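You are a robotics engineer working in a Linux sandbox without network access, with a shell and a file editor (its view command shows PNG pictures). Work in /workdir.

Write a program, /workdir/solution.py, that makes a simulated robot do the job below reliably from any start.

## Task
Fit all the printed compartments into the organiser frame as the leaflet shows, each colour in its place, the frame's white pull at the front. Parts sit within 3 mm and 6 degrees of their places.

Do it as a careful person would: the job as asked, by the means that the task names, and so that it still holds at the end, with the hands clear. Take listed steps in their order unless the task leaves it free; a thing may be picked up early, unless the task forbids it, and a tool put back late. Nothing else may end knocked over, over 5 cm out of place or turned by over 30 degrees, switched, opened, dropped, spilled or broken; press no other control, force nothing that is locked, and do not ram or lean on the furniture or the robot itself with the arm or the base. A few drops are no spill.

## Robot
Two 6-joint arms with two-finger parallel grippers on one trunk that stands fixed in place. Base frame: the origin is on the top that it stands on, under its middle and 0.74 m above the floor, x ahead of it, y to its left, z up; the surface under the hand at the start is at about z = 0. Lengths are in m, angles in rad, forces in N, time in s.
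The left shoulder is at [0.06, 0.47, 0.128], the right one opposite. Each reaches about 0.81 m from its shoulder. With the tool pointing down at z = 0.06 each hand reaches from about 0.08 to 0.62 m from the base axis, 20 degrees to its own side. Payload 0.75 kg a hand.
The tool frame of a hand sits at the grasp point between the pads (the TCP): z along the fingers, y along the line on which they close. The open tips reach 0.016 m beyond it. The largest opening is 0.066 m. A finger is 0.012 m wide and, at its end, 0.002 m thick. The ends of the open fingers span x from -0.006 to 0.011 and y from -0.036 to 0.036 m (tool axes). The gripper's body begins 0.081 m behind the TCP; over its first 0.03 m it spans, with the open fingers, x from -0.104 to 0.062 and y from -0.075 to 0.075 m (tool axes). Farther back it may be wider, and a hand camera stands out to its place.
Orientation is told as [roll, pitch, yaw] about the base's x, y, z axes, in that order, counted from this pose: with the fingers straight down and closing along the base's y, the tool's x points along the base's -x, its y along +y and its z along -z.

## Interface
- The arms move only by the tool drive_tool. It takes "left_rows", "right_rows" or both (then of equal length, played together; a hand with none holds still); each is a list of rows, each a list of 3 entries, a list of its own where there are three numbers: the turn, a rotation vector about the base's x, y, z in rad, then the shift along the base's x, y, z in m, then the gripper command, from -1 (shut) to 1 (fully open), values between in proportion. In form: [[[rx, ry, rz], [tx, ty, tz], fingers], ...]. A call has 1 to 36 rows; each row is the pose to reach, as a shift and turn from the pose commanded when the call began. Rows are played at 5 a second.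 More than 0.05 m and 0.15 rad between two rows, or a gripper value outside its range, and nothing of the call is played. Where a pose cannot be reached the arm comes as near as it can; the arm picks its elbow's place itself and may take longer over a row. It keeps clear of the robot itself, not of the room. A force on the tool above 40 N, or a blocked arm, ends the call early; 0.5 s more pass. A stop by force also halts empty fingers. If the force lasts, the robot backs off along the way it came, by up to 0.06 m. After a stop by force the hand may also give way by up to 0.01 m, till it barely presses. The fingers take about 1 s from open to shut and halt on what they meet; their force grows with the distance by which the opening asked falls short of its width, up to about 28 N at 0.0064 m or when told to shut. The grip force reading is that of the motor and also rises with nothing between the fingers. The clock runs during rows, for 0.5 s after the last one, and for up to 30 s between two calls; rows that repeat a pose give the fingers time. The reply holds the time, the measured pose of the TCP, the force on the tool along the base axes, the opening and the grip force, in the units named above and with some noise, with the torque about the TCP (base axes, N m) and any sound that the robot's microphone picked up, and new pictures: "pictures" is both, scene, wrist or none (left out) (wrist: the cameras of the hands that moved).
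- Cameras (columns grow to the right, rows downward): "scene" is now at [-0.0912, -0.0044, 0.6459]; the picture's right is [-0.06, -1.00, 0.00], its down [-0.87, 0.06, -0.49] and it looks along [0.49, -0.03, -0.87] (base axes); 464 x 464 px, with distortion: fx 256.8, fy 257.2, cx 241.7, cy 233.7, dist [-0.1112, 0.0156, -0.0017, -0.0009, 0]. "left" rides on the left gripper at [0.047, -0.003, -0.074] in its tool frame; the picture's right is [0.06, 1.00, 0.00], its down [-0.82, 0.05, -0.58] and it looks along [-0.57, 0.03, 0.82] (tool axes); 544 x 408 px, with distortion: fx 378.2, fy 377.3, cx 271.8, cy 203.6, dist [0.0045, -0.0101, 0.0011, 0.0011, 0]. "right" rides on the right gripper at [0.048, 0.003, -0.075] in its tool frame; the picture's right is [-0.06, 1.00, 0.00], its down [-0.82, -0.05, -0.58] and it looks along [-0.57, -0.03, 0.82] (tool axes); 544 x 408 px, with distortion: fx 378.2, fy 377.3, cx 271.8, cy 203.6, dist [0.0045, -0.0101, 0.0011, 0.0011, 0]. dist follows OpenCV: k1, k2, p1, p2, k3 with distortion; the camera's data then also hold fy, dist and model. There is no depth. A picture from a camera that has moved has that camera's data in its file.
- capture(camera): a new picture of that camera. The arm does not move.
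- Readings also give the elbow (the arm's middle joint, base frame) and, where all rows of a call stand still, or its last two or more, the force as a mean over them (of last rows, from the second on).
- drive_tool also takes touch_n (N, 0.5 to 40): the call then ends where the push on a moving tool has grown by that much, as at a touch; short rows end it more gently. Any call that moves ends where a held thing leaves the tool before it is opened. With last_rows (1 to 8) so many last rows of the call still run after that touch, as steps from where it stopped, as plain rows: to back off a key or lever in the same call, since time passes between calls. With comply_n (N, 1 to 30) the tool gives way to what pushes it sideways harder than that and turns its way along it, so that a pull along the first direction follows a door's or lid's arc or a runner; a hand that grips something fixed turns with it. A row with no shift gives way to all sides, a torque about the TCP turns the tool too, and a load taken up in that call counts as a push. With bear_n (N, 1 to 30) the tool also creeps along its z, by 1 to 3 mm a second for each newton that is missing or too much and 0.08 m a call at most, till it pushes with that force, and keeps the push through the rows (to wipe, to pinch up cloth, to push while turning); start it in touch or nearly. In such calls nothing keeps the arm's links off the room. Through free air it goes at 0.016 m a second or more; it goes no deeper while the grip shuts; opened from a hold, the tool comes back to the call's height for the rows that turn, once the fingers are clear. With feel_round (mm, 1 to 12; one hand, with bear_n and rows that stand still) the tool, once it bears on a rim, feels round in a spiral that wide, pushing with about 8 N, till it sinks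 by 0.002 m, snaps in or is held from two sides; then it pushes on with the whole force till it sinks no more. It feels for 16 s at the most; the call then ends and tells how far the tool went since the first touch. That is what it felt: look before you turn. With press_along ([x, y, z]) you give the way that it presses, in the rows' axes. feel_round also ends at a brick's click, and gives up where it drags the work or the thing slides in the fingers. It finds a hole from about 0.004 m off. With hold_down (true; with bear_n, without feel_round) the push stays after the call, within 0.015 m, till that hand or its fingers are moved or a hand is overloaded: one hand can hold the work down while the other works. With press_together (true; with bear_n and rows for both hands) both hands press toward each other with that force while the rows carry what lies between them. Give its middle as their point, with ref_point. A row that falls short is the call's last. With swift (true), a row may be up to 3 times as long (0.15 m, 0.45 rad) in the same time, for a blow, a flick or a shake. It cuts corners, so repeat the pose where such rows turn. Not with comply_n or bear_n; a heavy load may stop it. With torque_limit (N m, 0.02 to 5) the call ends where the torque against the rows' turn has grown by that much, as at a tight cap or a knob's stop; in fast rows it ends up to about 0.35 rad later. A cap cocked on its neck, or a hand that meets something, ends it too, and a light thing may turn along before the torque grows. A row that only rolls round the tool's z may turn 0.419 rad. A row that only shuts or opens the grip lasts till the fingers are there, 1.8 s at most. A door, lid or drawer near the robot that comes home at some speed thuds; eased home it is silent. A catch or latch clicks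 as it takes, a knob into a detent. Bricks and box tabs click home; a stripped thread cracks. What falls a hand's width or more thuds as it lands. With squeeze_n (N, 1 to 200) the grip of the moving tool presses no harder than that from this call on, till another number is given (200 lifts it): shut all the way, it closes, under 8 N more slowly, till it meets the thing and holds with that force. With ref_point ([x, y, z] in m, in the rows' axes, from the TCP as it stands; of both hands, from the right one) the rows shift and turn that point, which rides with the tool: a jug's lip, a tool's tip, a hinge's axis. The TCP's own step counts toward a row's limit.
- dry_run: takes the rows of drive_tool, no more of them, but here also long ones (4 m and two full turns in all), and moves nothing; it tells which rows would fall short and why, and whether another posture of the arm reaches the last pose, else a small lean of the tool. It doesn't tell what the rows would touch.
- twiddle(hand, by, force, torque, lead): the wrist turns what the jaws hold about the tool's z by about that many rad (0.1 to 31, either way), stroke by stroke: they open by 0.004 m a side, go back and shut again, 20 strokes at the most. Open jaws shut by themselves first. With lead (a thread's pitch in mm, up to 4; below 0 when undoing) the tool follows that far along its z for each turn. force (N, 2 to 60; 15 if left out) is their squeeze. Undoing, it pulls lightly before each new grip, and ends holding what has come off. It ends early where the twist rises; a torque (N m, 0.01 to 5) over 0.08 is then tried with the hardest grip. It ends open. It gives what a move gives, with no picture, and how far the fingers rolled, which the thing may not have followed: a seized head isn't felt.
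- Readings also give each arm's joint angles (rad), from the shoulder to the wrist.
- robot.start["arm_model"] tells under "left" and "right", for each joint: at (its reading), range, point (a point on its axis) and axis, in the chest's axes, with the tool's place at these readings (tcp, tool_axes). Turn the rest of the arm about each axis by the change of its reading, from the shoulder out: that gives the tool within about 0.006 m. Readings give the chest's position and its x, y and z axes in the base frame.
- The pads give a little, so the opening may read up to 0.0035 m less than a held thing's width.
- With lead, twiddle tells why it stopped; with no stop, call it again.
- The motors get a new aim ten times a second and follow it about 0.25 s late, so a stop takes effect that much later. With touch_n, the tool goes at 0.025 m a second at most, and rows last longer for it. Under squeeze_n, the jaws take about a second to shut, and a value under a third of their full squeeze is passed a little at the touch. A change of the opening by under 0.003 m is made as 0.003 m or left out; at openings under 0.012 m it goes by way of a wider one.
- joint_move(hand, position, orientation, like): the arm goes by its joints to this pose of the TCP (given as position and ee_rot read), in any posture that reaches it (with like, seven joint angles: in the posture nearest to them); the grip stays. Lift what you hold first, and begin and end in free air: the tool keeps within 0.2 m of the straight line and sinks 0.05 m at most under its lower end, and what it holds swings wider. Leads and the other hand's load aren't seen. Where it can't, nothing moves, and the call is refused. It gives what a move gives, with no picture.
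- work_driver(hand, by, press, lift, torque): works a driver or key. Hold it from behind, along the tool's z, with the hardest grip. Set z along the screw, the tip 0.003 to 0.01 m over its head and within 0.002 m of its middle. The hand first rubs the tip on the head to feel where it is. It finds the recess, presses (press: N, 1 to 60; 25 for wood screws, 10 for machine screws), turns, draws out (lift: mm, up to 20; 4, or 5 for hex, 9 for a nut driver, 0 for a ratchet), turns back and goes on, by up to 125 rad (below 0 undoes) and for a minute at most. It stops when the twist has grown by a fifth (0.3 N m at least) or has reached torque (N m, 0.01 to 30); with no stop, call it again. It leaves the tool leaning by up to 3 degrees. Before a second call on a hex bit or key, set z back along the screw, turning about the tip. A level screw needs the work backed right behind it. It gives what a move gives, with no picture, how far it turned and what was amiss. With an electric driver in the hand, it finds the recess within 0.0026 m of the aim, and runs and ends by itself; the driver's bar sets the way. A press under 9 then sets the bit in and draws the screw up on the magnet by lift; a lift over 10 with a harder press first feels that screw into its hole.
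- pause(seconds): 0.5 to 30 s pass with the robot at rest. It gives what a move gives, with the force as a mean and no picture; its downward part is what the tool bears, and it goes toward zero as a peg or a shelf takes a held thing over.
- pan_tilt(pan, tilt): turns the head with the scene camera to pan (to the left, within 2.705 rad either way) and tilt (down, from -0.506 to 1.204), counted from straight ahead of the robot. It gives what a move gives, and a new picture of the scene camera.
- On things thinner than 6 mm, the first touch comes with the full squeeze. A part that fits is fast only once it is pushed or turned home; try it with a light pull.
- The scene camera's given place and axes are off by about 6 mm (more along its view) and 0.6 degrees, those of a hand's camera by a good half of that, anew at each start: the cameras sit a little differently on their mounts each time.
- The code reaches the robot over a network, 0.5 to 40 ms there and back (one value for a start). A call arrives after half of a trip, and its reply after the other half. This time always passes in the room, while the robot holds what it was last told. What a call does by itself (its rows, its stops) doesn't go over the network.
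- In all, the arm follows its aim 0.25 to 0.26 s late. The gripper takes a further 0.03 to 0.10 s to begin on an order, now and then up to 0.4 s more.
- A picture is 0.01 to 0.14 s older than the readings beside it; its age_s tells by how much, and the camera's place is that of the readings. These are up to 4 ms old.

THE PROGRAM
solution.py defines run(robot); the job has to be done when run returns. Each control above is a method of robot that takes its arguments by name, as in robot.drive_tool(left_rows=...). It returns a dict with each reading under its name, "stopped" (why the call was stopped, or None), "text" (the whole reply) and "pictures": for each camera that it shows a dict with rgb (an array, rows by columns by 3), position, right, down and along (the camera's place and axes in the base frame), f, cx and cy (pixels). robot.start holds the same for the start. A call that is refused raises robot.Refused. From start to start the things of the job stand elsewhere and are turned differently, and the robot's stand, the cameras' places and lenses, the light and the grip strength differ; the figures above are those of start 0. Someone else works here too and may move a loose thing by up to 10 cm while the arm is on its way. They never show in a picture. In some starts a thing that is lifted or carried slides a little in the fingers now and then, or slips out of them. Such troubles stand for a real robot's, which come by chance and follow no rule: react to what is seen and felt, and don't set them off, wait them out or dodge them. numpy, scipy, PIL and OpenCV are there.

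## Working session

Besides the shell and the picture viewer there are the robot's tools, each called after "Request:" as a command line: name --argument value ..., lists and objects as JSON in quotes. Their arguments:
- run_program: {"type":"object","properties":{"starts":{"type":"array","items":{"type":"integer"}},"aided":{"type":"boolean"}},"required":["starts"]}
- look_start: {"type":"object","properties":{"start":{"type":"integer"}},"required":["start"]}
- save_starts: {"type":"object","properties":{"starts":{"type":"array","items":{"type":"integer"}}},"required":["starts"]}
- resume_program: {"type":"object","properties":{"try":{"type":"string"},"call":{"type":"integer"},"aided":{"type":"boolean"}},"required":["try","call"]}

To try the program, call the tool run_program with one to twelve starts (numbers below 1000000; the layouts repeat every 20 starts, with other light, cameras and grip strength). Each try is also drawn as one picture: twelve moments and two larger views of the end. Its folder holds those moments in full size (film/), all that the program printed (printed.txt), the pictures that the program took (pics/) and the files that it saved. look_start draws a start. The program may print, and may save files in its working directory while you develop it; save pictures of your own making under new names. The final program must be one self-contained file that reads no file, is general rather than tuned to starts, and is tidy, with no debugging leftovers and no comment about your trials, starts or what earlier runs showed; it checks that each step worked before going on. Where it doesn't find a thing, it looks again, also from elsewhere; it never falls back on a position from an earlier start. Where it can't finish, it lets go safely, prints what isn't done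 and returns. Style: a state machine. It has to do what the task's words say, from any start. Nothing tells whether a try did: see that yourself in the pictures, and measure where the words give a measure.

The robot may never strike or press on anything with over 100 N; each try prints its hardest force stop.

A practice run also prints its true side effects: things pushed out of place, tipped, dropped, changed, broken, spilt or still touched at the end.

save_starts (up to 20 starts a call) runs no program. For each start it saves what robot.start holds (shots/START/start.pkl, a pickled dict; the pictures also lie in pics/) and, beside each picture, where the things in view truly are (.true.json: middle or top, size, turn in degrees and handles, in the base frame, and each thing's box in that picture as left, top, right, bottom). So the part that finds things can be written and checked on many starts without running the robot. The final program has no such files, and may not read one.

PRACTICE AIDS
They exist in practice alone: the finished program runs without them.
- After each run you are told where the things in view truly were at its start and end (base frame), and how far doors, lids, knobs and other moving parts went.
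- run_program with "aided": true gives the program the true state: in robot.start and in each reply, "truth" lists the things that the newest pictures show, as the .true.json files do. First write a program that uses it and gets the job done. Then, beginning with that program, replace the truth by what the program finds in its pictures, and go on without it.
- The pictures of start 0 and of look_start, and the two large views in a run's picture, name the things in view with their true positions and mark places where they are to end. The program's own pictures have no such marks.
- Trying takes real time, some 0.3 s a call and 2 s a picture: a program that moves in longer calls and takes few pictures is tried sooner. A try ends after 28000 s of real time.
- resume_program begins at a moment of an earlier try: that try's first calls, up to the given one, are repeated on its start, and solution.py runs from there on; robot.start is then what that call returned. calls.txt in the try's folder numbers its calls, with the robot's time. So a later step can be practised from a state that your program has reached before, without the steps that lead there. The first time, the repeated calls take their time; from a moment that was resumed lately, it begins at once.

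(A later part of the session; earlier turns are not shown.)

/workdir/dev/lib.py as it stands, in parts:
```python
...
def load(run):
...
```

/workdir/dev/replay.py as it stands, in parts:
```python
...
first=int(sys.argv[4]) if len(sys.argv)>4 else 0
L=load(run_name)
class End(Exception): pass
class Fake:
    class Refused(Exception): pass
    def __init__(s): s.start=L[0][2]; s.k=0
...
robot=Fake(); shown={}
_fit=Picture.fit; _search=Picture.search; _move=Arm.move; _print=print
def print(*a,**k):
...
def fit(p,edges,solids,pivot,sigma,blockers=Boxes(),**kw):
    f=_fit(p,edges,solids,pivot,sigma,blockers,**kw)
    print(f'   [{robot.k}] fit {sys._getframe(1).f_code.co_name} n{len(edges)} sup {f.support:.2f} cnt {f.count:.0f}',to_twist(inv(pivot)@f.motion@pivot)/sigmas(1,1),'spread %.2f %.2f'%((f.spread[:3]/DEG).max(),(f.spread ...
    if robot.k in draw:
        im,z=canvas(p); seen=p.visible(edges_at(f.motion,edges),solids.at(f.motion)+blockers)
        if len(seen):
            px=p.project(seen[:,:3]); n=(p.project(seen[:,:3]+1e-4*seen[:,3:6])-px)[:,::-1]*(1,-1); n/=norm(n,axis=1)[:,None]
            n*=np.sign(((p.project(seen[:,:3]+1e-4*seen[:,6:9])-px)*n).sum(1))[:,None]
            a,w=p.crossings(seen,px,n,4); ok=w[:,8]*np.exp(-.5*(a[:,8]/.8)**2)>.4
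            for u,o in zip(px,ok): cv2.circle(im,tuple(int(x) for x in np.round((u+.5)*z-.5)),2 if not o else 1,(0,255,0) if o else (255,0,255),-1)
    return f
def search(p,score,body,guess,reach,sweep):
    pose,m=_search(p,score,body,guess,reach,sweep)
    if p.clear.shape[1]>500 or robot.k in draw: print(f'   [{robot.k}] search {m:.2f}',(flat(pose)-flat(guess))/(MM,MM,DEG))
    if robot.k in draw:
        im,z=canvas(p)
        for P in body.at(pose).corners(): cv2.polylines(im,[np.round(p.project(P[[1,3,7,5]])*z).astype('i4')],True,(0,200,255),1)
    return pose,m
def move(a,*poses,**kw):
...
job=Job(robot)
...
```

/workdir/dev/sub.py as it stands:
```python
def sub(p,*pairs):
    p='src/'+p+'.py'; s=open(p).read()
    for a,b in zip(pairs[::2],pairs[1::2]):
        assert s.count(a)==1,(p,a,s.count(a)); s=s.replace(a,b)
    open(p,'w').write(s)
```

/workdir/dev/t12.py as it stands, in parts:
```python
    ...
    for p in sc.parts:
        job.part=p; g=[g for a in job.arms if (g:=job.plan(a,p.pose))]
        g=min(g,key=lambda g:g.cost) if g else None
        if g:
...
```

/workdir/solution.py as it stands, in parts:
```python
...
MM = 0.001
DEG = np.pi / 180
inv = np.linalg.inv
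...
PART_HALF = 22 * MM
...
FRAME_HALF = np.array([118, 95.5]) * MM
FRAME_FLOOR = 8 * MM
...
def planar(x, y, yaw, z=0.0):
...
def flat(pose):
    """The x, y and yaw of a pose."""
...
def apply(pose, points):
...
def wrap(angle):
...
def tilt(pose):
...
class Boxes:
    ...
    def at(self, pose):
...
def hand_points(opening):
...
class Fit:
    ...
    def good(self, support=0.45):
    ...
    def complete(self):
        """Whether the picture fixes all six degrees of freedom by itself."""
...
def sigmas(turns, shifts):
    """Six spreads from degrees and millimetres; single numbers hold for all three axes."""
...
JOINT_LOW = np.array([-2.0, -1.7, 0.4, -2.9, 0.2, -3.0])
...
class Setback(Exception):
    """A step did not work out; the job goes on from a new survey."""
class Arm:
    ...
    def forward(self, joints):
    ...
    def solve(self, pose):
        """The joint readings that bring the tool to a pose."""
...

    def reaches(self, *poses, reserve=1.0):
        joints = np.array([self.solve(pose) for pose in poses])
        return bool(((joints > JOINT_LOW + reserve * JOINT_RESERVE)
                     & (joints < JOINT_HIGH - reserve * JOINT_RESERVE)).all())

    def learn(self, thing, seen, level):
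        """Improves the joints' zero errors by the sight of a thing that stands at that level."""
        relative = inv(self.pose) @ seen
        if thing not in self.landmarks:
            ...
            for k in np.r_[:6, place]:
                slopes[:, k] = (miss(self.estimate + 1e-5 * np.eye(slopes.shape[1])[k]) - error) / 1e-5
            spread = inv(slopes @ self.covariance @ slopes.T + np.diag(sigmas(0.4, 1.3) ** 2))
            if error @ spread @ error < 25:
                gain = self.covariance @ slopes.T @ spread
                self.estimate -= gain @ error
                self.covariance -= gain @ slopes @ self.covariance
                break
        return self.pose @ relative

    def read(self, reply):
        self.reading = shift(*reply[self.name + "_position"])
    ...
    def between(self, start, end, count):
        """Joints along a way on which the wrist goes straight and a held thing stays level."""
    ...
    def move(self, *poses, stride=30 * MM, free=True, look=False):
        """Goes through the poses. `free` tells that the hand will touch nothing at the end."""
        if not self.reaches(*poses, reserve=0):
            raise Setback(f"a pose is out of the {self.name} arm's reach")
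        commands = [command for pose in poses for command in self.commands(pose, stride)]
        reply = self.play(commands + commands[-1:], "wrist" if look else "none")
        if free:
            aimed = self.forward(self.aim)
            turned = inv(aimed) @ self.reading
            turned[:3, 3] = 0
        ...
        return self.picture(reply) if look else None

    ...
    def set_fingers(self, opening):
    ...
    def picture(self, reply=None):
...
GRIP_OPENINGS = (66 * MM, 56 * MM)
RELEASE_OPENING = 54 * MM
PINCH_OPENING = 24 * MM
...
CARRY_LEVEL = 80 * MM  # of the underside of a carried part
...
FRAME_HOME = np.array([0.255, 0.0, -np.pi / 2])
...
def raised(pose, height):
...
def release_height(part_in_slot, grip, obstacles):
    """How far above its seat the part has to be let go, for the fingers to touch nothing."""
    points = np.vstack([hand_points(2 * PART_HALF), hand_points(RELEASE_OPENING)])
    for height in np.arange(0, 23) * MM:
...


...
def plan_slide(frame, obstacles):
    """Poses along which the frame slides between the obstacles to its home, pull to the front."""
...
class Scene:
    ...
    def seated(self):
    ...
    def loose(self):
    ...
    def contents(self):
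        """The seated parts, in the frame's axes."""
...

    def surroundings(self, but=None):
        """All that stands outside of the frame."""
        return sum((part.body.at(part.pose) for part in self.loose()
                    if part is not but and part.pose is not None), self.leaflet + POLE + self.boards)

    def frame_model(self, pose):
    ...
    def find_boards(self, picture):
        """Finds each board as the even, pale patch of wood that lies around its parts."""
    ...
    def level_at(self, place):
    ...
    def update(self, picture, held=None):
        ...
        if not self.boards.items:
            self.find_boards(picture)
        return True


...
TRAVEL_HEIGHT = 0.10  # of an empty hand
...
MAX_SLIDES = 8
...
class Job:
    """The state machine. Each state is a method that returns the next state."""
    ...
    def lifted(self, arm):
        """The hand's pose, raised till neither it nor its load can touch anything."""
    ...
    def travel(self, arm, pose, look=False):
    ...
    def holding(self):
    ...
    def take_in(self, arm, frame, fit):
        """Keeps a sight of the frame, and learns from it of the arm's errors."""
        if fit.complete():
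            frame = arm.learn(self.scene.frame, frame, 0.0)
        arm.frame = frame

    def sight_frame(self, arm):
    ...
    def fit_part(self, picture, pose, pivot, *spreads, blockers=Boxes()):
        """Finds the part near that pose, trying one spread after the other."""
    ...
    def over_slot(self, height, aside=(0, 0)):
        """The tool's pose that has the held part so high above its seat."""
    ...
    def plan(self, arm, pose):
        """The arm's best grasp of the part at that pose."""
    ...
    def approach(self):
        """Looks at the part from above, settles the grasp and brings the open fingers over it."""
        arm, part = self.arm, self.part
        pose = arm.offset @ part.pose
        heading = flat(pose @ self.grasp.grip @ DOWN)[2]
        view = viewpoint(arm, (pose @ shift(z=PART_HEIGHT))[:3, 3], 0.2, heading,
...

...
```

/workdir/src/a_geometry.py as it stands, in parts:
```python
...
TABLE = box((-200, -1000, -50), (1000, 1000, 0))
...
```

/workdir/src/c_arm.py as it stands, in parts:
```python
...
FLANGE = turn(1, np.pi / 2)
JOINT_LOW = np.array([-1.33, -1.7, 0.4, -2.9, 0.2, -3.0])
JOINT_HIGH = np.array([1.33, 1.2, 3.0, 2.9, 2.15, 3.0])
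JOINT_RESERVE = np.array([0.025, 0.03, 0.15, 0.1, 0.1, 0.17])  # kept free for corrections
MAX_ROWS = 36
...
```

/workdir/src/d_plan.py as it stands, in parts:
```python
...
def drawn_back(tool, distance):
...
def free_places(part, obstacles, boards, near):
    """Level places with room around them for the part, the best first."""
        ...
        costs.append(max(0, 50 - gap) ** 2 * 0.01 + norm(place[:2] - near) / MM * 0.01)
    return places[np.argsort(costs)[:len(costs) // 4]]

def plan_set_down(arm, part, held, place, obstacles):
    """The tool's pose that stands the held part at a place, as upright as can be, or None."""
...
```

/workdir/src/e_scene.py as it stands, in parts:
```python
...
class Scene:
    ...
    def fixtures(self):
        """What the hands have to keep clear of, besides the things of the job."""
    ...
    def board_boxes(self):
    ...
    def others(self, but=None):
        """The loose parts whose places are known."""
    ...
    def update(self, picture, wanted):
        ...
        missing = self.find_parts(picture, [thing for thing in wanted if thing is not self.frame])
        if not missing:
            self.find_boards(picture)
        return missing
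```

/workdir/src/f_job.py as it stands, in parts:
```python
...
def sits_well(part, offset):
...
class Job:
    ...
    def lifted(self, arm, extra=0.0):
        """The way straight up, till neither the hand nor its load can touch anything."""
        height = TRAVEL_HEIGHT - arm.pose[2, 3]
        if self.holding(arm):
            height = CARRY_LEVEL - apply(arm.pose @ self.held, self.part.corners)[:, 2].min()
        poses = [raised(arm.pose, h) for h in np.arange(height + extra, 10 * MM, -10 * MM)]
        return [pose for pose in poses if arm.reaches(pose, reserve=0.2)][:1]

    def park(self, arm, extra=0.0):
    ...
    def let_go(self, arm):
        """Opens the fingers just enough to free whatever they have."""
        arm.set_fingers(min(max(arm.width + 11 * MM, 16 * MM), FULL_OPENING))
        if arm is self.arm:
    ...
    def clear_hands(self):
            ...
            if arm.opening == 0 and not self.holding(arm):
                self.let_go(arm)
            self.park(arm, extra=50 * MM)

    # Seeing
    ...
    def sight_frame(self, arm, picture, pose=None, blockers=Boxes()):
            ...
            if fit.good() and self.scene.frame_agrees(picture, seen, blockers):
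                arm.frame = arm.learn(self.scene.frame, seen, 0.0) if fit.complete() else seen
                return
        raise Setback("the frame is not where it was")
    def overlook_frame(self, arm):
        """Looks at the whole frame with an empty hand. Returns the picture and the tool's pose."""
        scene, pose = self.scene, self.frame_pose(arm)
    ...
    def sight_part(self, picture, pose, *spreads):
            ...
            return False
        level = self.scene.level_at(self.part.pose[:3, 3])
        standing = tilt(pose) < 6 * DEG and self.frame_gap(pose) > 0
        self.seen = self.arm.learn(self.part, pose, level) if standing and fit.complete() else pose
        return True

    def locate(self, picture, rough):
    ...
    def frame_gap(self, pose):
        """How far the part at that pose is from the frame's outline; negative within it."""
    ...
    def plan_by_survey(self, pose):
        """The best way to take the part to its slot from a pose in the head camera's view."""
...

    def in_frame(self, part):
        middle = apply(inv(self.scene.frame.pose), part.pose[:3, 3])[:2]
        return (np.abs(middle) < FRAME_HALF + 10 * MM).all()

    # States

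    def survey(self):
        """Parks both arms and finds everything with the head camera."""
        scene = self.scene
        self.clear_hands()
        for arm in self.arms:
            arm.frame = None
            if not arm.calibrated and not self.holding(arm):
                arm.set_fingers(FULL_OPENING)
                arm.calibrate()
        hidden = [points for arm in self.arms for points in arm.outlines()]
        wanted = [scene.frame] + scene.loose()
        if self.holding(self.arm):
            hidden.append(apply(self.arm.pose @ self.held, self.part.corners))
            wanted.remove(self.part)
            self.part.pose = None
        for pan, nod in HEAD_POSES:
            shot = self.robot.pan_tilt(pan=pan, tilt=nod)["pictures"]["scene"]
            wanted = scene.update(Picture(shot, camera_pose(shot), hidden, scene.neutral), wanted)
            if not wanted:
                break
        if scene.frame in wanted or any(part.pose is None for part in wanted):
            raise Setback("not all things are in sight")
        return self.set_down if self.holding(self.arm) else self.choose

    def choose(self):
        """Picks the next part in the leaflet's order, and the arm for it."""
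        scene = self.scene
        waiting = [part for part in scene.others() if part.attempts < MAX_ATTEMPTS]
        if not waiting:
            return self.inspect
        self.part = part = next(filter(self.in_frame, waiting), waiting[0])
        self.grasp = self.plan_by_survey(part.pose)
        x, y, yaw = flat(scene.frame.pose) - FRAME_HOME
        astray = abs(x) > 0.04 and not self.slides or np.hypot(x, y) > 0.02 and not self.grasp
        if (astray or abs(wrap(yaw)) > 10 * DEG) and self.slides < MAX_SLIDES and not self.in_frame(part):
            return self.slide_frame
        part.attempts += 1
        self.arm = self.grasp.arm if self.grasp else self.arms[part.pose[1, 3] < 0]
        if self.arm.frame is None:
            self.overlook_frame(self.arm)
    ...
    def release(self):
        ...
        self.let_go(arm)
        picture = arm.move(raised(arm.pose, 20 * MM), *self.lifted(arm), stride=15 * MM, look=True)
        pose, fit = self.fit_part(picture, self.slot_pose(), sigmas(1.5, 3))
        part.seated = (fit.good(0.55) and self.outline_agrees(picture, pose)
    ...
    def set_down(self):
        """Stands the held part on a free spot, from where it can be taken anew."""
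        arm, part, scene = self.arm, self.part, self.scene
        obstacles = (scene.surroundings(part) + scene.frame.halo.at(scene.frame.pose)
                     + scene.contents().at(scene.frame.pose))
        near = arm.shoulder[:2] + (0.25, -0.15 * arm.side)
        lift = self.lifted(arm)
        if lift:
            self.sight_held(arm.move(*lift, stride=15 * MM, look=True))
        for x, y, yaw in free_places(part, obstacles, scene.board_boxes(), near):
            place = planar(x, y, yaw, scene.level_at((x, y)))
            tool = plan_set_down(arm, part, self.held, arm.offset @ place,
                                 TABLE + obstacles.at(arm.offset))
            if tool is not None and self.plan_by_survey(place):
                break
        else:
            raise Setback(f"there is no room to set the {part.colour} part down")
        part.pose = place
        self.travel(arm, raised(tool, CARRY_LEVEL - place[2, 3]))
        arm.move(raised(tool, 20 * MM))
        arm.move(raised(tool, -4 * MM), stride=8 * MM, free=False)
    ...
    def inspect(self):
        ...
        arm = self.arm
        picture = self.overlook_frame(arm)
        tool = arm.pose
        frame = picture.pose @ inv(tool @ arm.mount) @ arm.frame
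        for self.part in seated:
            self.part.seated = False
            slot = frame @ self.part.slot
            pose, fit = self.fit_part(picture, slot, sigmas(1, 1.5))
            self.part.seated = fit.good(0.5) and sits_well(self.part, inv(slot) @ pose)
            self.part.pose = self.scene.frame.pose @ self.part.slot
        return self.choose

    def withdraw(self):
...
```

```bash
cd /workdir && ls runs/013_start9 && python - <<'EOF'
exec(open('dev/sub.py').read())
sub('c_arm',
'''JOINT_LOW = np.array([-1.33, -1.7, 0.4, -2.9, 0.2, -3.0])
JOINT_HIGH = np.array([1.33, 1.2, 3.0, 2.9, 2.15, 3.0])
JOINT_RESERVE = np.array([0.025,''','''JOINT_LOW = np.array([-1.335, -1.7, 0.4, -2.9, 0.2, -3.0])
JOINT_HIGH = np.array([1.335, 1.2, 3.0, 2.9, 2.15, 3.0])
JOINT_RESERVE = np.array([0.03,''',
'''    def reaches(self, *poses, reserve=1.0):
        joints = np.array([self.solve(pose) for pose in poses])
        return bool(((joints > JOINT_LOW + reserve * JOINT_RESERVE)
                     & (joints < JOINT_HIGH - reserve * JOINT_RESERVE)).all())

    def learn(self, thing, seen, level):
        """Improves the joints' zero errors by the sight of a thing that stands at that level."""
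''','''    def reaches(self, *poses, reserve=True):
        joints = np.array([self.solve(pose) for pose in poses])
        if reserve:
            low, high = JOINT_LOW + JOINT_RESERVE, JOINT_HIGH - JOINT_RESERVE
        else:
            low = np.minimum(JOINT_LOW, self.joints - 0.005)
            high = np.maximum(JOINT_HIGH, self.joints + 0.005)
        return bool(((joints > low) & (joints < high)).all())

    def learn(self, picture, thing, seen, level):
        """Improves the joints' zero errors by the sight of a thing that stands at that level.

        Returns the thing's pose by the new errors; the picture's pose follows them, too.
        """
''',
'''                break
        return self.pose @ relative
''','''                break
        picture.pose = self.pose @ self.mount
        return self.pose @ relative
''',
'reserve=0):','reserve=False):')
sub('d_plan',
'RELEASE_OPENING = 54 * MM','RELEASE_GAP = 11 * MM',
'hand_points(RELEASE_OPENING)])','hand_points(2 * PART_HALF + RELEASE_GAP)])',
'''    return places[np.argsort(costs)[:len(costs) // 4]]''','''    return places[np.argsort(costs)[:np.sum(np.array(costs) < 16)]]''')
sub('e_scene',
'''    def surroundings(self, but=None):
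        """All that stands on the table and is not fitted into the frame."""
        return sum((part.body.at(part.pose) for part in self.others(but)),
                   self.fixtures() + self.board_boxes())
''','''    def obstacles(self, but=None):
        """All that stands up from the table and the boards and is not of the frame."""
        return sum((part.body.at(part.pose) for part in self.others(but)), self.fixtures())

    def surroundings(self, but=None):
        return self.obstacles(but) + self.board_boxes()
''',
'''        if not missing:
            self.find_boards(picture)
''','''        self.find_boards(picture)
''')
sub('f_job',
'''        """The way straight up, till neither the hand nor its load can touch anything."""
        height = TRAVEL_HEIGHT - arm.pose[2, 3]
        if self.holding(arm):
            height = CARRY_LEVEL - apply(arm.pose @ self.held, self.part.corners)[:, 2].min()
        poses = [raised(arm.pose, h) for h in np.arange(height + extra, 10 * MM, -10 * MM)]
        return [pose for pose in poses if arm.reaches(pose, reserve=0.2)][:1]
''','''        """The way up, till neither the hand nor its load can touch anything."""
        start, way = arm.pose, []
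        if self.holding(arm):
            height = CARRY_LEVEL - apply(start @ self.held, self.part.corners)[:, 2].min()
        else:
            back = drawn_back(start, 22 * MM)
            if start[2, 3] < TRAVEL_HEIGHT - 10 * MM and arm.reaches(back, reserve=False):
                start, way = back, [back]
            height = TRAVEL_HEIGHT - start[2, 3]
        tops = [raised(start, h) for h in np.arange(height + extra, 5 * MM, -10 * MM)]
        return way + [top for top in tops if arm.reaches(top, reserve=False)][:1]
''',
'max(arm.width + 11 * MM, 16 * MM)','max(arm.width + RELEASE_GAP, 16 * MM)',
'''                arm.frame = arm.learn(self.scene.frame, seen, 0.0) if fit.complete() else seen
''','''                if fit.complete():
                    seen = arm.learn(picture, self.scene.frame, seen, 0.0)
                arm.frame = seen
''',
'Returns the picture and the tool\'s pose.','Returns the picture.',
'''        level = self.scene.level_at(self.part.pose[:3, 3])
        standing = tilt(pose) < 6 * DEG and self.frame_gap(pose) > 0
        self.seen = self.arm.learn(self.part, pose, level) if standing and fit.complete() else pose
        return True
''','''        if fit.complete() and tilt(pose) < 6 * DEG and self.frame_gap(pose) > 0:
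            pose = self.arm.learn(picture, self.part, pose, self.part.pose[2, 3])
        self.seen = pose
        return True
''',
'''            wanted.remove(self.part)
            self.part.pose = None
''','''            wanted.remove(self.part)
''',
'''        if scene.frame in wanted or any(part.pose is None for part in wanted):
            raise Setback("not all things are in sight")
''','''        if scene.frame in wanted:
            raise Setback("the frame is not in sight")
''',
'''        waiting = [part for part in scene.others() if part.attempts < MAX_ATTEMPTS]
''','''        waiting = [part for part in scene.loose() if part.attempts < MAX_ATTEMPTS]
''',
'''        self.grasp = self.plan_by_survey(part.pose)
        x, y, yaw = flat(scene.frame.pose) - FRAME_HOME
        astray = abs(x) > 0.04 and not self.slides or np.hypot(x, y) > 0.02 and not self.grasp
        if (astray or abs(wrap(yaw)) > 10 * DEG) and self.slides < MAX_SLIDES and not self.in_frame(part):
            return self.slide_frame
        part.attempts += 1
        self.arm = self.grasp.arm if self.grasp else self.arms[part.pose[1, 3] < 0]
''','''        if part.pose is None:
            part.attempts += 1
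            raise Setback(f"the {part.colour} part is not in sight")
        self.grasp = self.plan_by_survey(part.pose)
        if self.slides < MAX_SLIDES and not self.in_frame(part):
            if self.frame_astray(60 * MM if self.grasp and scene.seated() else 22 * MM):
                return self.slide_frame
        part.attempts += 1
        self.arm = self.grasp.arm if self.grasp else self.arms[int(part.pose[1, 3] < 0)]
''',
'''    def in_frame(self, part):
        middle = apply(inv(self.scene.frame.pose), part.pose[:3, 3])[:2]
        return (np.abs(middle) < FRAME_HALF + 10 * MM).all()
''','''    def in_frame(self, part):
        if part.pose is None:
            return False
        return (np.abs(inv(self.scene.frame.pose) @ part.pose)[:2, 3] < FRAME_HALF + 10 * MM).all()

    def frame_astray(self, tolerance):
        """Whether the frame is turned, or that far from the best place that it can slide to."""
        home = plan_slide(self.scene.frame, self.scene.surroundings())[-1]
        x, y, yaw = flat(inv(home) @ self.scene.frame.pose)
        return np.hypot(x, y) > tolerance or abs(yaw) > 10 * DEG

    def plan_rest(self):
        """A free place for the held part, best one that it can go on from, and the tool's pose."""
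        arm, part, scene = self.arm, self.part, self.scene
        obstacles = scene.obstacles(part) + (scene.frame.halo + scene.contents()).at(scene.frame.pose)
        solids = TABLE + (obstacles + scene.board_boxes()).at(arm.offset)
        near = arm.shoulder[:2] + (0.25, -0.12 * arm.side)
        choices = []
        for x, y, yaw in free_places(part, obstacles, scene.board_boxes(), near):
            place = planar(x, y, yaw, scene.level_at((x, y)))
            tool = plan_set_down(arm, part, self.held, arm.offset @ place, solids)
            if tool is not None:
                if self.plan_by_survey(place):
                    return place, tool
                choices.append((place, tool))
            if len(choices) == 20:
                break
        if not choices:
            raise Setback(f"there is no room to set the {part.colour} part down")
        return choices[0]
''',
'''        picture = arm.move(raised(arm.pose, 20 * MM), *self.lifted(arm), stride=15 * MM, look=True)
''','''        picture = arm.move(*self.lifted(arm) or [arm.pose], stride=15 * MM, look=True)
''',
'''        arm, part, scene = self.arm, self.part, self.scene
        obstacles = (scene.surroundings(part) + scene.frame.halo.at(scene.frame.pose)
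                     + scene.contents().at(scene.frame.pose))
        near = arm.shoulder[:2] + (0.25, -0.15 * arm.side)
        lift = self.lifted(arm)
''','''        arm, part = self.arm, self.part
        lift = self.lifted(arm)
''',
'''        for x, y, yaw in free_places(part, obstacles, scene.board_boxes(), near):
            place = planar(x, y, yaw, scene.level_at((x, y)))
            tool = plan_set_down(arm, part, self.held, arm.offset @ place,
                                 TABLE + obstacles.at(arm.offset))
            if tool is not None and self.plan_by_survey(place):
                break
        else:
            raise Setback(f"there is no room to set the {part.colour} part down")
        part.pose = place
        self.travel(arm, raised(tool, CARRY_LEVEL - place[2, 3]))
''','''        part.pose, tool = self.plan_rest()
        self.travel(arm, raised(tool, CARRY_LEVEL - FRAME_FLOOR))
''',
'''        self.let_go(arm)
        arm.move(drawn_back(arm.pose, 30 * MM), stride=10 * MM, free=False)
''','''        self.let_go(arm)
''',
'''        picture = self.overlook_frame(arm)
        tool = arm.pose
        frame = picture.pose @ inv(tool @ arm.mount) @ arm.frame
        for self.part in seated:
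            self.part.seated = False
            slot = frame @ self.part.slot
            pose, fit = self.fit_part(picture, slot, sigmas(1, 1.5))
            self.part.seated = fit.good(0.5) and sits_well(self.part, inv(slot) @ pose)
            self.part.pose = self.scene.frame.pose @ self.part.slot
        return self.choose
''','''        picture = self.overlook_frame(arm)
        for part in seated:
            self.part, part.seated = part, False
            slot = arm.frame @ part.slot
            pose, fit = self.fit_part(picture, slot, sigmas(1, 1.5))
            hidden = fit.count == 0
            part.seated = hidden or fit.support > 0.45 and sits_well(part, inv(slot) @ pose)
            part.pose = self.scene.frame.pose @ part.slot
        return self.choose
''')
EOF
cat > dev/hook.py <<'EOF'


# ---- DEV HOOKS
def _state(name):
    f = getattr(Job, name)
    def g(self, *a, **k):
        k0 = len(self.robot.log)
        try:
            r = f(self, *a, **k)
        except Setback as e:
            raise Setback(f"@{len(self.robot.log)-1} {str(e)[:60]}")
        n = len(self.robot.log) - k0
        if name == "release" and not self.part.seated: print("unseated", self.part.colour, k0)
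        if name == "approach" and (r == self.choose or self.grasp.symmetry is None or tilt(self.seen) > .1):
            print("appr", k0, self.part.colour, "seated" if r == self.choose else ("rescue%.0f" % (self.grasp.span*1000) if self.grasp.symmetry is None else "direct"), "tilt %.0f" % (tilt(self.seen)/DEG))
        if name == "inspect" and r == self.choose and self.scene.loose(): print("doubt", k0, [p.colour for p in self.scene.loose()])
        if name == "insert": _N.append(n)
        if name == "withdraw": print("ins", *_N)
        return r
    g.__name__ = name; setattr(Job, name, g)
_N = []
for _n in "survey choose slide_frame approach grip carry insert lower release set_down inspect withdraw".split(): _state(_n)
EOF
cat > dev/hook_drop.py <<'EOF'

_carry = Job.carry
def carry(self):
    arm, part = self.arm, self.part
    rng = np.random.default_rng(int(abs(self.robot.start["left_position"][0]) * 1e5) + 31 * self.scene.parts.index(part))
    if not hasattr(part, "dropped") and rng.random() < DROP_P:
        part.dropped = True
        part.pose = self.scene.frame.pose @ part.slot
        goal = self.over_slot(CARRY_LEVEL - FRAME_FLOOR); up = self.lifted(arm)[-1]
        way = list(arm.between(arm.solve(up), arm.solve(goal), 20)); k = rng.integers(2, 20)
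        arm.move(up, arm.forward(way[k] + arm.estimate[:6]))
        arm.set_fingers(50 * MM)
        self.held = None
        raise Setback(f"@{len(self.robot.log)-1} DROP {part.colour} {k}")
    return _carry(self)
Job.carry = carry
DROP_P = 0.4
EOF
cat > dev/build.sh <<'EOF'
#!/bin/bash
cd /workdir && cat src/[a-z]_*.py dev/hook.py "$@" dev/tail.py > solution.py && python -m pyflakes solution.py 2>/dev/null; python -c "import ast;ast.parse(open('solution.py').read())"
EOF
python - <<'EOF'
s=open('/workdir/dev/replay.py').read()
s=s.replace("L=load(run_name)\n","L=load(run_name)\nimport os\nfor h in ['hook']+os.environ.get('HOOK','').split(): exec(open(f'dev/{h}.py').read())\n")
s=s.replace("if p.clear.shape[1]>500 or robot.k in draw:","if (p.clear.shape[1]>500 or robot.k in draw) and sys._getframe(1).f_code.co_name!='<listcomp>':")
s=s.replace("    f=_fit(p,edges,solids,pivot,sigma,blockers,**kw)\n","    f=_fit(p,edges,solids,pivot,sigma,blockers,**kw)\n    if sys._getframe(2).f_code.co_name in('<listcomp>','locate'): return f\n")
s=s.replace("    pose,m=_search(p,score,body,guess,reach,sweep)\n","    pose,m=_search(p,score,body,guess,reach,sweep)\n    if reach==35*MM or reach==25*MM: return pose,m\n")
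open('/workdir/dev/replay.py','w').write(s)
s=open('/workdir/dev/t12.py').read()
s=s.replace("job.part=p; g=[g for a in job.arms if (g:=job.plan(a,p.pose))]\n        g=min(g,key=lambda g:g.cost) if g else None","job.part=p; g=job.plan_by_survey(p.pose)")
open('/workdir/dev/t12.py','w').write(s)
EOF
dev/build.sh; python dev/t12.py | grep -c NONE; python dev/t10.py '013_start1[0-5]' | cut -c1-90
```

```text
calls.txt
film
film.png
log.pkl
pics
printed.txt
solution.py
0
013_start10 parts 9 mm 11 deg frame 3 0.6 boards [4. 7.] ends [-29.   3.] 2.7s
013_start11 parts 11 mm 15 deg frame 2 0.6 boards [1. 2.] ends [43. 23.] 2.2s
013_start12 parts 10 mm 12 deg frame 2 0.0 boards [1. 1.] ends [23. 23.] 2.4s
013_start13 parts 4 mm 10 deg frame 2 -0.3 boards [1. 2.] ends [ 6. 74.] 2.6s
013_start14 parts 4 mm 14 deg frame 2 0.4 boards [2. 2.] ends [15. 79.] 2.3s
013_start15 parts 9 mm 8 deg frame 4 0.4 boards [2. 7.] ends [15. 39.] 2.8s
```

Request:
run_program --starts '[26,30,32,35,29,31,36,37,39,22]'

```text
start 26: the program ran to its end; ended at 380 s after 169 calls; force stops 0; side effects: none; picture: runs/015_start26/film.png
truly, at the start (base frame, m): organiser frame middle [0.398, 0.019, 0.014], turned -89.0 degrees; corner compartment middle [0.47, 0.382, 0.028], turned 0.0 degrees; long compartment middle [0.509, -0.289, 0.028], turned 27.0 degrees; square compartment middle [0.298, -0.169, 0.028], turned -92.0 degrees; double compartment middle [0.48, 0.24, 0.028], turned -90.0 degrees; double compartment middle [0.396, -0.217, 0.028], turned -10.0 degrees; double compartment middle [0.29, 0.26, 0.028], turned 0.0 degrees; square compartment middle [0.384, 0.257, 0.028], turned 162.0 degrees; square compartment middle [0.282, -0.258, 0.028], turned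 -105.0 degrees; corner compartment middle [0.352, -0.351, 0.028], turned 169.0 degrees; square compartment middle [0.29, 0.4, 0.028], turned -86.0 degrees; square compartment middle [0.367, 0.35, 0.028], turned -80.0 degrees; parts board middle [0.386, -0.272, 0.005], turned -100.0 degrees; parts board middle [0.395, 0.32, 0.005], turned -90.0 degrees; leaflet middle [0.675, 0.008, 0.133], turned -91.0 degrees
truly, at the end (base frame, m): organiser frame middle [0.274, 0.016, 0.014], turned -89.0 degrees; corner compartment middle [0.323, 0.085, 0.027], turned -89.0 degrees; long compartment middle [0.348, -0.028, 0.027], turned 91.0 degrees; square compartment middle [0.212, 0.059, 0.027], turned -89.0 degrees; double compartment middle [0.28, 0.015, 0.027], turned -89.0 degrees; double compartment middle [0.304, -0.051, 0.027], turned 91.0 degrees; double compartment middle [0.233, 0.105, 0.027], turned 91.0 degrees; square compartment middle [0.257, 0.06, 0.027], turned 91.0 degrees; square compartment middle [0.259, -0.029, 0.027], turned -89.0 degrees; corner compartment middle [0.236, -0.053, 0.027], turned -90.0 degrees; square compartment middle [0.302, 0.061, 0.027], turned -178.0 degrees; square compartment middle [0.212, 0.015, 0.027], turned -90.0 degrees; parts board middle [0.395, 0.32, 0.005], turned -90.0 degrees; parts board middle [0.386, -0.271, 0.005], turned -100.0 degrees
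ins 3 3 4 3 13 2 4 3 3 3 3
All compartments are fitted.
real 606 s

start 30: the program ran to its end; ended at 361 s after 160 calls; force stops 0; side effects: none; picture: runs/015_start30/film.png
truly, at the start (base frame, m): organiser frame middle [0.355, -0.081, 0.014], turned -87.0 degrees; corner compartment middle [0.411, 0.286, 0.028], turned 6.0 degrees; long compartment middle [0.443, -0.362, 0.028], turned -88.0 degrees; square compartment middle [0.23, -0.284, 0.028], turned -80.0 degrees; double compartment middle [0.45, 0.128, 0.028], turned -60.0 degrees; double compartment middle [0.336, -0.311, 0.028], turned 2.0 degrees; double compartment middle [0.245, 0.145, 0.028], turned 6.0 degrees; square compartment middle [0.33, 0.134, 0.028], turned -90.0 degrees; square compartment middle [0.233, -0.374, 0.028], turned -93.0 degrees; corner compartment middle [0.34, -0.428, 0.028], turned -88.0 degrees; square compartment middle [0.23, 0.284, 0.028], turned -80.0 degrees; square compartment middle [0.312, 0.243, 0.028], turned -74.0 degrees; parts board middle [0.343, 0.216, 0.005], turned -84.0 degrees; parts board middle [0.338, -0.366, 0.005], turned -88.0 degrees
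truly, at the end (base frame, m): organiser frame middle [0.28, -0.065, 0.014], turned -89.0 degrees; corner compartment middle [0.33, 0.003, 0.027], turned -89.0 degrees; long compartment middle [0.355, -0.109, 0.027], turned -89.0 degrees; square compartment middle [0.218, -0.02, 0.027], turned -89.0 degrees; double compartment middle [0.287, -0.064, 0.027], turned -90.0 degrees; double compartment middle [0.31, -0.132, 0.027], turned 91.0 degrees; double compartment middle [0.241, 0.026, 0.027], turned 90.0 degrees; square compartment middle [0.264, -0.019, 0.027], turned -89.0 degrees; square compartment middle [0.264, -0.109, 0.027], turned -89.0 degrees; corner compartment middle [0.242, -0.132, 0.027], turned -89.0 degrees; square compartment middle [0.308, -0.019, 0.027], turned -90.0 degrees; square compartment middle [0.218, -0.065, 0.027], turned -89.0 degrees; parts board middle [0.338, -0.366, 0.005], turned -88.0 degrees; parts board middle [0.343, 0.216, 0.005], turned -84.0 degrees
grip: @45 the blue part is not where it was
ins 2 2 3 3 4 2 4 3 2 7 4
All compartments are fitted.
real 566 s

start 32: the program ran to its end; ended at 352 s after 156 calls; force stops 0; side effects: none; picture: runs/015_start32/film.png
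truly, at the start (base frame, m): organiser frame middle [0.411, 0.087, 0.014], turned -91.0 degrees; corner compartment middle [0.484, 0.438, 0.028], turned 1.0 degrees; long compartment middle [0.477, -0.2, 0.028], turned -89.0 degrees; square compartment middle [0.266, -0.118, 0.028], turned -81.0 degrees; double compartment middle [0.484, 0.318, 0.028], turned -161.0 degrees; double compartment middle [0.371, -0.147, 0.028], turned 1.0 degrees; double compartment middle [0.307, 0.296, 0.028], turned 18.0 degrees; square compartment middle [0.39, 0.295, 0.028], turned -95.0 degrees; square compartment middle [0.267, -0.208, 0.028], turned -94.0 degrees; corner compartment middle [0.373, -0.264, 0.028], turned -89.0 degrees; square compartment middle [0.289, 0.424, 0.028], turned 95.0 degrees; square compartment middle [0.382, 0.405, 0.028], turned -79.0 degrees; parts board middle [0.372, -0.202, 0.005], turned -89.0 degrees; parts board middle [0.41, 0.375, 0.005], turned -89.0 degrees; leaflet middle [0.67, 0.01, 0.133], turned -88.0 degrees
truly, at the end (base frame, m): organiser frame middle [0.292, 0.065, 0.014], turned -88.0 degrees; corner compartment middle [0.341, 0.134, 0.027], turned -88.0 degrees; long compartment middle [0.367, 0.022, 0.027], turned -88.0 degrees; square compartment middle [0.23, 0.107, 0.027], turned -88.0 degrees; double compartment middle [0.298, 0.065, 0.027], turned 92.0 degrees; double compartment middle [0.324, -0.001, 0.027], turned 92.0 degrees; double compartment middle [0.25, 0.153, 0.027], turned 92.0 degrees; square compartment middle [0.275, 0.11, 0.027], turned -178.0 degrees; square compartment middle [0.278, 0.02, 0.027], turned -88.0 degrees; corner compartment middle [0.256, -0.004, 0.027], turned -88.0 degrees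; square compartment middle [0.32, 0.111, 0.027], turned 2.0 degrees; square compartment middle [0.231, 0.063, 0.027], turned -88.0 degrees; parts board middle [0.41, 0.375, 0.005], turned -89.0 degrees; parts board middle [0.372, -0.202, 0.005], turned -89.0 degrees
ins 2 2 2 3 3 3 3 2 2 4 9
All compartments are fitted.
real 556 s

start 35: the program ran to its end; ended at 402 s after 178 calls; force stops 0; side effects: none; picture: runs/015_start35/film.png
truly, at the start (base frame, m): organiser frame middle [0.381, 0.071, 0.014], turned -85.0 degrees; corner compartment middle [0.436, 0.42, 0.028], turned 130.0 degrees; long compartment middle [0.428, -0.211, 0.028], turned -92.0 degrees; square compartment middle [0.221, -0.12, 0.028], turned -84.0 degrees; double compartment middle [0.429, 0.287, 0.028], turned -95.0 degrees; double compartment middle [0.325, -0.153, 0.028], turned -2.0 degrees; double compartment middle [0.222, 0.335, 0.028], turned -164.0 degrees; square compartment middle [0.323, 0.296, 0.028], turned -101.0 degrees; square compartment middle [0.218, -0.21, 0.028], turned -97.0 degrees; corner compartment middle [0.321, -0.27, 0.028], turned -92.0 degrees; square compartment middle [0.245, 0.445, 0.028], turned -3.0 degrees; square compartment middle [0.325, 0.406, 0.028], turned -85.0 degrees; parts board middle [0.323, -0.208, 0.005], turned -92.0 degrees; leaflet middle [0.625, 0.085, 0.133], turned -90.0 degrees; parts board middle [0.351, 0.374, 0.005], turned -95.0 degrees
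truly, at the end (base frame, m): organiser frame middle [0.286, 0.058, 0.014], turned -87.0 degrees; corner compartment middle [0.333, 0.128, 0.027], turned -87.0 degrees; long compartment middle [0.362, 0.017, 0.027], turned -87.0 degrees; square compartment middle [0.222, 0.1, 0.027], turned -87.0 degrees; double compartment middle [0.291, 0.058, 0.027], turned -87.0 degrees; double compartment middle [0.318, -0.008, 0.027], turned 93.0 degrees; double compartment middle [0.241, 0.146, 0.027], turned -87.0 degrees; square compartment middle [0.267, 0.102, 0.027], turned -177.0 degrees; square compartment middle [0.272, 0.012, 0.027], turned -86.0 degrees; corner compartment middle [0.25, -0.011, 0.027], turned -87.0 degrees; square compartment middle [0.312, 0.105, 0.027], turned -87.0 degrees; square compartment middle [0.224, 0.055, 0.027], turned -87.0 degrees; parts board middle [0.351, 0.374, 0.005], turned -95.0 degrees; parts board middle [0.323, -0.208, 0.005], turned -92.0 degrees
lower: @156 the grey part does not go into its place
ins 2 2 3 3 4 3 3 2 2 3 2 2
All compartments are fitted.
real 625 s

start 29: the program ran to its end; ended at 356 s after 156 calls; force stops 0; side effects: none; picture: runs/015_start29/film.png
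truly, at the start (base frame, m): organiser frame middle [0.36, -0.008, 0.014], turned -98.0 degrees; corner compartment middle [0.47, 0.332, 0.028], turned 0.0 degrees; long compartment middle [0.476, -0.298, 0.028], turned -90.0 degrees; square compartment middle [0.265, -0.214, 0.028], turned -82.0 degrees; double compartment middle [0.474, 0.208, 0.028], turned -59.0 degrees; double compartment middle [0.37, -0.244, 0.028], turned 0.0 degrees; double compartment middle [0.29, 0.21, 0.028], turned 0.0 degrees; square compartment middle [0.373, 0.19, 0.028], turned -96.0 degrees; square compartment middle [0.266, -0.304, 0.028], turned -95.0 degrees; corner compartment middle [0.371, -0.361, 0.028], turned -90.0 degrees; square compartment middle [0.275, 0.356, 0.028], turned 70.0 degrees; square compartment middle [0.381, 0.318, 0.028], turned 176.0 degrees; parts board middle [0.371, -0.299, 0.005], turned -90.0 degrees; parts board middle [0.395, 0.27, 0.005], turned -90.0 degrees; leaflet middle [0.67, 0.007, 0.133], turned -90.0 degrees
truly, at the end (base frame, m): organiser frame middle [0.286, -0.029, 0.014], turned -96.0 degrees; corner compartment middle [0.345, 0.032, 0.027], turned -96.0 degrees; long compartment middle [0.355, -0.082, 0.027], turned -96.0 degrees; square compartment middle [0.23, 0.022, 0.027], turned -96.0 degrees; double compartment middle [0.293, -0.03, 0.027], turned -96.0 degrees; double compartment middle [0.307, -0.099, 0.027], turned 84.0 degrees; double compartment middle [0.257, 0.065, 0.027], turned 84.0 degrees; square compartment middle [0.275, 0.017, 0.027], turned -96.0 degrees; square compartment middle [0.265, -0.072, 0.027], turned -96.0 degrees; corner compartment middle [0.241, -0.092, 0.027], turned -96.0 degrees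; square compartment middle [0.319, 0.013, 0.027], turned -6.0 degrees; square compartment middle [0.225, -0.022, 0.027], turned 174.0 degrees; parts board middle [0.371, -0.299, 0.005], turned -90.0 degrees; parts board middle [0.395, 0.27, 0.005], turned -90.0 degrees
ins 2 3 2 5 2 2 2 2 2 2 4
All compartments are fitted.
real 531 s

start 31: the program ran to its end; ended at 339 s after 153 calls; force stops 0; side effects: none; picture: runs/015_start31/film.png
truly, at the start (base frame, m): organiser frame middle [0.373, 0.063, 0.014], turned -87.0 degrees; corner compartment middle [0.448, 0.434, 0.028], turned 5.0 degrees; long compartment middle [0.482, -0.209, 0.028], turned -87.0 degrees; square compartment middle [0.286, -0.149, 0.028], turned 149.0 degrees; double compartment middle [0.457, 0.296, 0.028], turned 50.0 degrees; double compartment middle [0.374, -0.159, 0.028], turned 3.0 degrees; double compartment middle [0.28, 0.296, 0.028], turned 5.0 degrees; square compartment middle [0.364, 0.283, 0.028], turned -91.0 degrees; square compartment middle [0.272, -0.223, 0.028], turned -92.0 degrees; corner compartment middle [0.38, -0.275, 0.028], turned -87.0 degrees; square compartment middle [0.267, 0.435, 0.028], turned -81.0 degrees; square compartment middle [0.348, 0.392, 0.028], turned -75.0 degrees; parts board middle [0.379, 0.365, 0.005], turned -85.0 degrees; parts board middle [0.377, -0.213, 0.005], turned -87.0 degrees; leaflet middle [0.667, 0.078, 0.133], turned -91.0 degrees
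truly, at the end (base frame, m): organiser frame middle [0.284, 0.049, 0.014], turned -88.0 degrees; corner compartment middle [0.333, 0.118, 0.027], turned -88.0 degrees; long compartment middle [0.359, 0.006, 0.027], turned -89.0 degrees; square compartment middle [0.221, 0.093, 0.027], turned -179.0 degrees; double compartment middle [0.289, 0.049, 0.027], turned -89.0 degrees; double compartment middle [0.314, -0.017, 0.027], turned 91.0 degrees; double compartment middle [0.242, 0.138, 0.027], turned 92.0 degrees; square compartment middle [0.266, 0.094, 0.027], turned -88.0 degrees; square compartment middle [0.269, 0.004, 0.027], turned -88.0 degrees; corner compartment middle [0.247, -0.02, 0.027], turned -88.0 degrees; square compartment middle [0.311, 0.095, 0.027], turned -178.0 degrees; square compartment middle [0.222, 0.048, 0.027], turned -88.0 degrees; parts board middle [0.379, 0.365, 0.005], turned -85.0 degrees; parts board middle [0.377, -0.213, 0.005], turned -87.0 degrees
ins 3 2 2 2 3 3 2 2 2 4 3
All compartments are fitted.
real 517 s

start 36: the program ran to its end; ended at 369 s after 158 calls; force stops 0; side effects: none; picture: runs/015_start36/film.png
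truly, at the start (base frame, m): organiser frame middle [0.411, -0.021, 0.014], turned -100.0 degrees; corner compartment middle [0.456, 0.369, 0.028], turned 100.0 degrees; long compartment middle [0.487, -0.311, 0.028], turned -81.0 degrees; square compartment middle [0.288, -0.267, 0.028], turned 82.0 degrees; double compartment middle [0.49, 0.204, 0.028], turned -85.0 degrees; double compartment middle [0.375, -0.273, 0.028], turned 9.0 degrees; double compartment middle [0.299, 0.206, 0.028], turned 5.0 degrees; square compartment middle [0.367, 0.2, 0.028], turned -115.0 degrees; square compartment middle [0.281, -0.349, 0.028], turned -86.0 degrees; corner compartment middle [0.393, -0.414, 0.028], turned -169.0 degrees; square compartment middle [0.286, 0.345, 0.028], turned -81.0 degrees; square compartment middle [0.367, 0.303, 0.028], turned -75.0 degrees; parts board middle [0.383, -0.327, 0.005], turned -81.0 degrees; parts board middle [0.398, 0.276, 0.005], turned -85.0 degrees; leaflet middle [0.675, -0.015, 0.133], turned -90.0 degrees
truly, at the end (base frame, m): organiser frame middle [0.28, -0.018, 0.014], turned -93.0 degrees; corner compartment middle [0.335, 0.048, 0.027], turned -93.0 degrees; long compartment middle [0.352, -0.067, 0.027], turned -93.0 degrees; square compartment middle [0.221, 0.031, 0.027], turned 88.0 degrees; double compartment middle [0.286, -0.017, 0.027], turned -93.0 degrees; double compartment middle [0.306, -0.086, 0.027], turned 87.0 degrees; double compartment middle [0.245, 0.075, 0.027], turned 87.0 degrees; square compartment middle [0.266, 0.028, 0.027], turned 177.0 degrees; square compartment middle [0.262, -0.062, 0.027], turned -3.0 degrees; corner compartment middle [0.237, -0.084, 0.027], turned -93.0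 degrees; square compartment middle [0.31, 0.026, 0.027], turned -93.0 degrees; square compartment middle [0.219, -0.014, 0.027], turned -93.0 degrees; parts board middle [0.383, -0.327, 0.005], turned -81.0 degrees; parts board middle [0.398, 0.276, 0.005], turned -85.0 degrees
grip: @44 the blue part is not where it was
ins 2 2 3 3 4 2 2 2 2 4 2
All compartments are fitted.
real 574 s

start 37: the program ran to its end; ended at 384 s after 161 calls; force stops 0; side effects: none; picture: runs/015_start37/film.png
truly, at the start (base frame, m): organiser frame middle [0.315, 0.076, 0.014], turned -92.0 degrees; corner compartment middle [0.413, 0.414, 0.028], turned -3.0 degrees; long compartment middle [0.442, -0.228, 0.028], turned -95.0 degrees; square compartment middle [0.24, -0.124, 0.028], turned -87.0 degrees; double compartment middle [0.415, 0.272, 0.028], turned -93.0 degrees; double compartment middle [0.327, -0.163, 0.028], turned -24.0 degrees; double compartment middle [0.227, 0.302, 0.028], turned -3.0 degrees; square compartment middle [0.318, 0.288, 0.028], turned -45.0 degrees; square compartment middle [0.232, -0.214, 0.028], turned -100.0 degrees; corner compartment middle [0.331, -0.28, 0.028], turned -95.0 degrees; square compartment middle [0.234, 0.442, 0.028], turned -89.0 degrees; square compartment middle [0.308, 0.388, 0.028], turned -83.0 degrees; parts board middle [0.337, -0.218, 0.005], turned -95.0 degrees; parts board middle [0.335, 0.356, 0.005], turned -93.0 degrees; leaflet middle [0.625, 0.085, 0.133], turned -90.0 degrees
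truly, at the end (base frame, m): organiser frame middle [0.288, 0.061, 0.014], turned -90.0 degrees; corner compartment middle [0.34, 0.128, 0.027], turned -90.0 degrees; long compartment middle [0.361, 0.015, 0.027], turned -90.0 degrees; square compartment middle [0.227, 0.106, 0.027], turned -90.0 degrees; double compartment middle [0.294, 0.061, 0.027], turned -90.0 degrees; double compartment middle [0.316, -0.006, 0.027], turned 90.0 degrees; double compartment middle [0.249, 0.152, 0.027], turned 89.0 degrees; square compartment middle [0.273, 0.106, 0.027], turned -90.0 degrees; square compartment middle [0.272, 0.017, 0.027], turned -90.0 degrees; corner compartment middle [0.249, -0.006, 0.027], turned -90.0 degrees; square compartment middle [0.317, 0.106, 0.027], turned 179.0 degrees; square compartment middle [0.227, 0.062, 0.027], turned -91.0 degrees; parts board middle [0.335, 0.356, 0.005], turned -93.0 degrees; parts board middle [0.337, -0.218, 0.005], turned -95.0 degrees
carry: @35 the left arm stopped: stopped in row 9 (left hand): the held
grip: @108 the white part is not where it was
ins 3 3 2 2 2 2 2 2 2 2 2
All compartments are fitted.
real 561 s

start 39: the program ran to its end; ended at 966 s after 378 calls; force stops 0; side effects: none; picture: runs/015_start39/film.png
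truly, at the start (base frame, m): organiser frame middle [0.312, -0.01, 0.014], turned -91.0 degrees; corner compartment middle [0.435, 0.334, 0.028], turned -3.0 degrees; long compartment middle [0.438, -0.29, 0.028], turned -81.0 degrees; square compartment middle [0.217, -0.256, 0.028], turned 37.0 degrees; double compartment middle [0.438, 0.192, 0.028], turned -93.0 degrees; double compartment middle [0.326, -0.251, 0.028], turned 9.0 degrees; double compartment middle [0.249, 0.22, 0.028], turned -3.0 degrees; square compartment middle [0.331, 0.196, 0.028], turned -99.0 degrees; square compartment middle [0.231, -0.326, 0.028], turned -86.0 degrees; corner compartment middle [0.343, -0.367, 0.028], turned -81.0 degrees; square compartment middle [0.245, 0.329, 0.028], turned 133.0 degrees; square compartment middle [0.33, 0.307, 0.028], turned -83.0 degrees; parts board middle [0.334, -0.305, 0.005], turned -81.0 degrees; parts board middle [0.357, 0.275, 0.005], turned -93.0 degrees; leaflet middle [0.625, -0.015, 0.133], turned -90.0 degrees
truly, at the end (base frame, m): organiser frame middle [0.287, -0.019, 0.014], turned -95.0 degrees; corner compartment middle [0.321, 0.495, 0.019], turned 85.0 degrees; long compartment middle [0.357, -0.07, 0.027], turned -95.0 degrees; square compartment middle [0.229, 0.03, 0.027], turned -5.0 degrees; double compartment middle [0.292, -0.019, 0.027], turned -94.0 degrees; double compartment middle [0.31, -0.089, 0.027], turned 86.0 degrees; double compartment middle [0.255, 0.074, 0.027], turned 86.0 degrees; square compartment middle [0.273, 0.028, 0.027], turned -95.0 degrees; square compartment middle [0.267, -0.062, 0.027], turned -95.0 degrees; corner compartment middle [0.243, -0.083, 0.027], turned -94.0 degrees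; square compartment middle [0.318, 0.024, 0.027], turned 85.0 degrees; square compartment middle [0.226, -0.014, 0.027], turned -95.0 degrees; parts board middle [0.334, -0.305, 0.005], turned -81.0 degrees; parts board middle [0.357, 0.275, 0.005], turned -93.0 degrees
carry: @36 the frame is not where it was
carry: @54 the frame is not where it was
carry: @73 the frame is not where it was
carry: @92 the orange part has shifted in the fingers
carry: @111 the frame is not where it was
carry: @130 the frame is not where it was
carry: @148 the orange part has shifted in the fingers
carry: @177 the red part has shifted in the fingers
carry: @194 the red part has shifted in the fingers
carry: @212 the frame is not where it was
carry: @230 the frame is not where it was
lower: @266 the yellow part has shifted in the fingers
unseated yellow 288
approach: @290 the frame is not where it was
doubt 375 ['orange', 'green']
appr 376 green seated tilt 0
ins 2 2 3 2 3 2 2 2 2 2 3 2
Not fitted: orange
real 1306 s

start 22: the program ran to its end; ended at 375 s after 158 calls; force stops 0; side effects: none; picture: runs/015_start22/film.png
truly, at the start (base frame, m): organiser frame middle [0.419, 0.067, 0.014], turned -9.0 degrees; corner compartment middle [0.468, 0.45, 0.028], turned -119.0 degrees; long compartment middle [0.482, -0.236, 0.028], turned -89.0 degrees; square compartment middle [0.27, -0.157, 0.028], turned -81.0 degrees; double compartment middle [0.461, 0.271, 0.028], turned 169.0 degrees; double compartment middle [0.376, -0.184, 0.028], turned 1.0 degrees; double compartment middle [0.288, 0.304, 0.028], turned 1.0 degrees; square compartment middle [0.371, 0.286, 0.028], turned -95.0 degrees; square compartment middle [0.272, -0.247, 0.028],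 turned -94.0 degrees; corner compartment middle [0.379, -0.301, 0.028], turned -89.0 degrees; square compartment middle [0.285, 0.444, 0.028], turned -85.0 degrees; square compartment middle [0.363, 0.395, 0.028], turned -79.0 degrees; parts board middle [0.377, -0.239, 0.005], turned -89.0 degrees; parts board middle [0.391, 0.366, 0.005], turned -89.0 degrees; leaflet middle [0.682, 0.157, 0.133], turned -90.0 degrees
truly, at the end (base frame, m): organiser frame middle [0.278, 0.029, 0.014], turned -90.0 degrees; corner compartment middle [0.328, 0.097, 0.027], turned -90.0 degrees; long compartment middle [0.351, -0.016, 0.027], turned -90.0 degrees; square compartment middle [0.217, 0.073, 0.027], turned -90.0 degrees; double compartment middle [0.284, 0.029, 0.027], turned 90.0 degrees; double compartment middle [0.307, -0.039, 0.027], turned 91.0 degrees; double compartment middle [0.238, 0.118, 0.027], turned 90.0 degrees; square compartment middle [0.262, 0.073, 0.027], turned -180.0 degrees; square compartment middle [0.261, -0.016, 0.027], turned -90.0 degrees; corner compartment middle [0.24, -0.038, 0.027], turned -90.0 degrees; square compartment middle [0.306, 0.074, 0.027], turned -178.0 degrees; square compartment middle [0.217, 0.028, 0.027], turned -90.0 degrees; parts board middle [0.391, 0.366, 0.005], turned -89.0 degrees; parts board middle [0.377, -0.239, 0.005], turned -89.0 degrees
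carry: @24 the right arm stopped: stopped in row 7 (right hand): the he
ins 2 2 2 2 2 2 3 2 2 4 3
All compartments are fitted.
real 541 s
```

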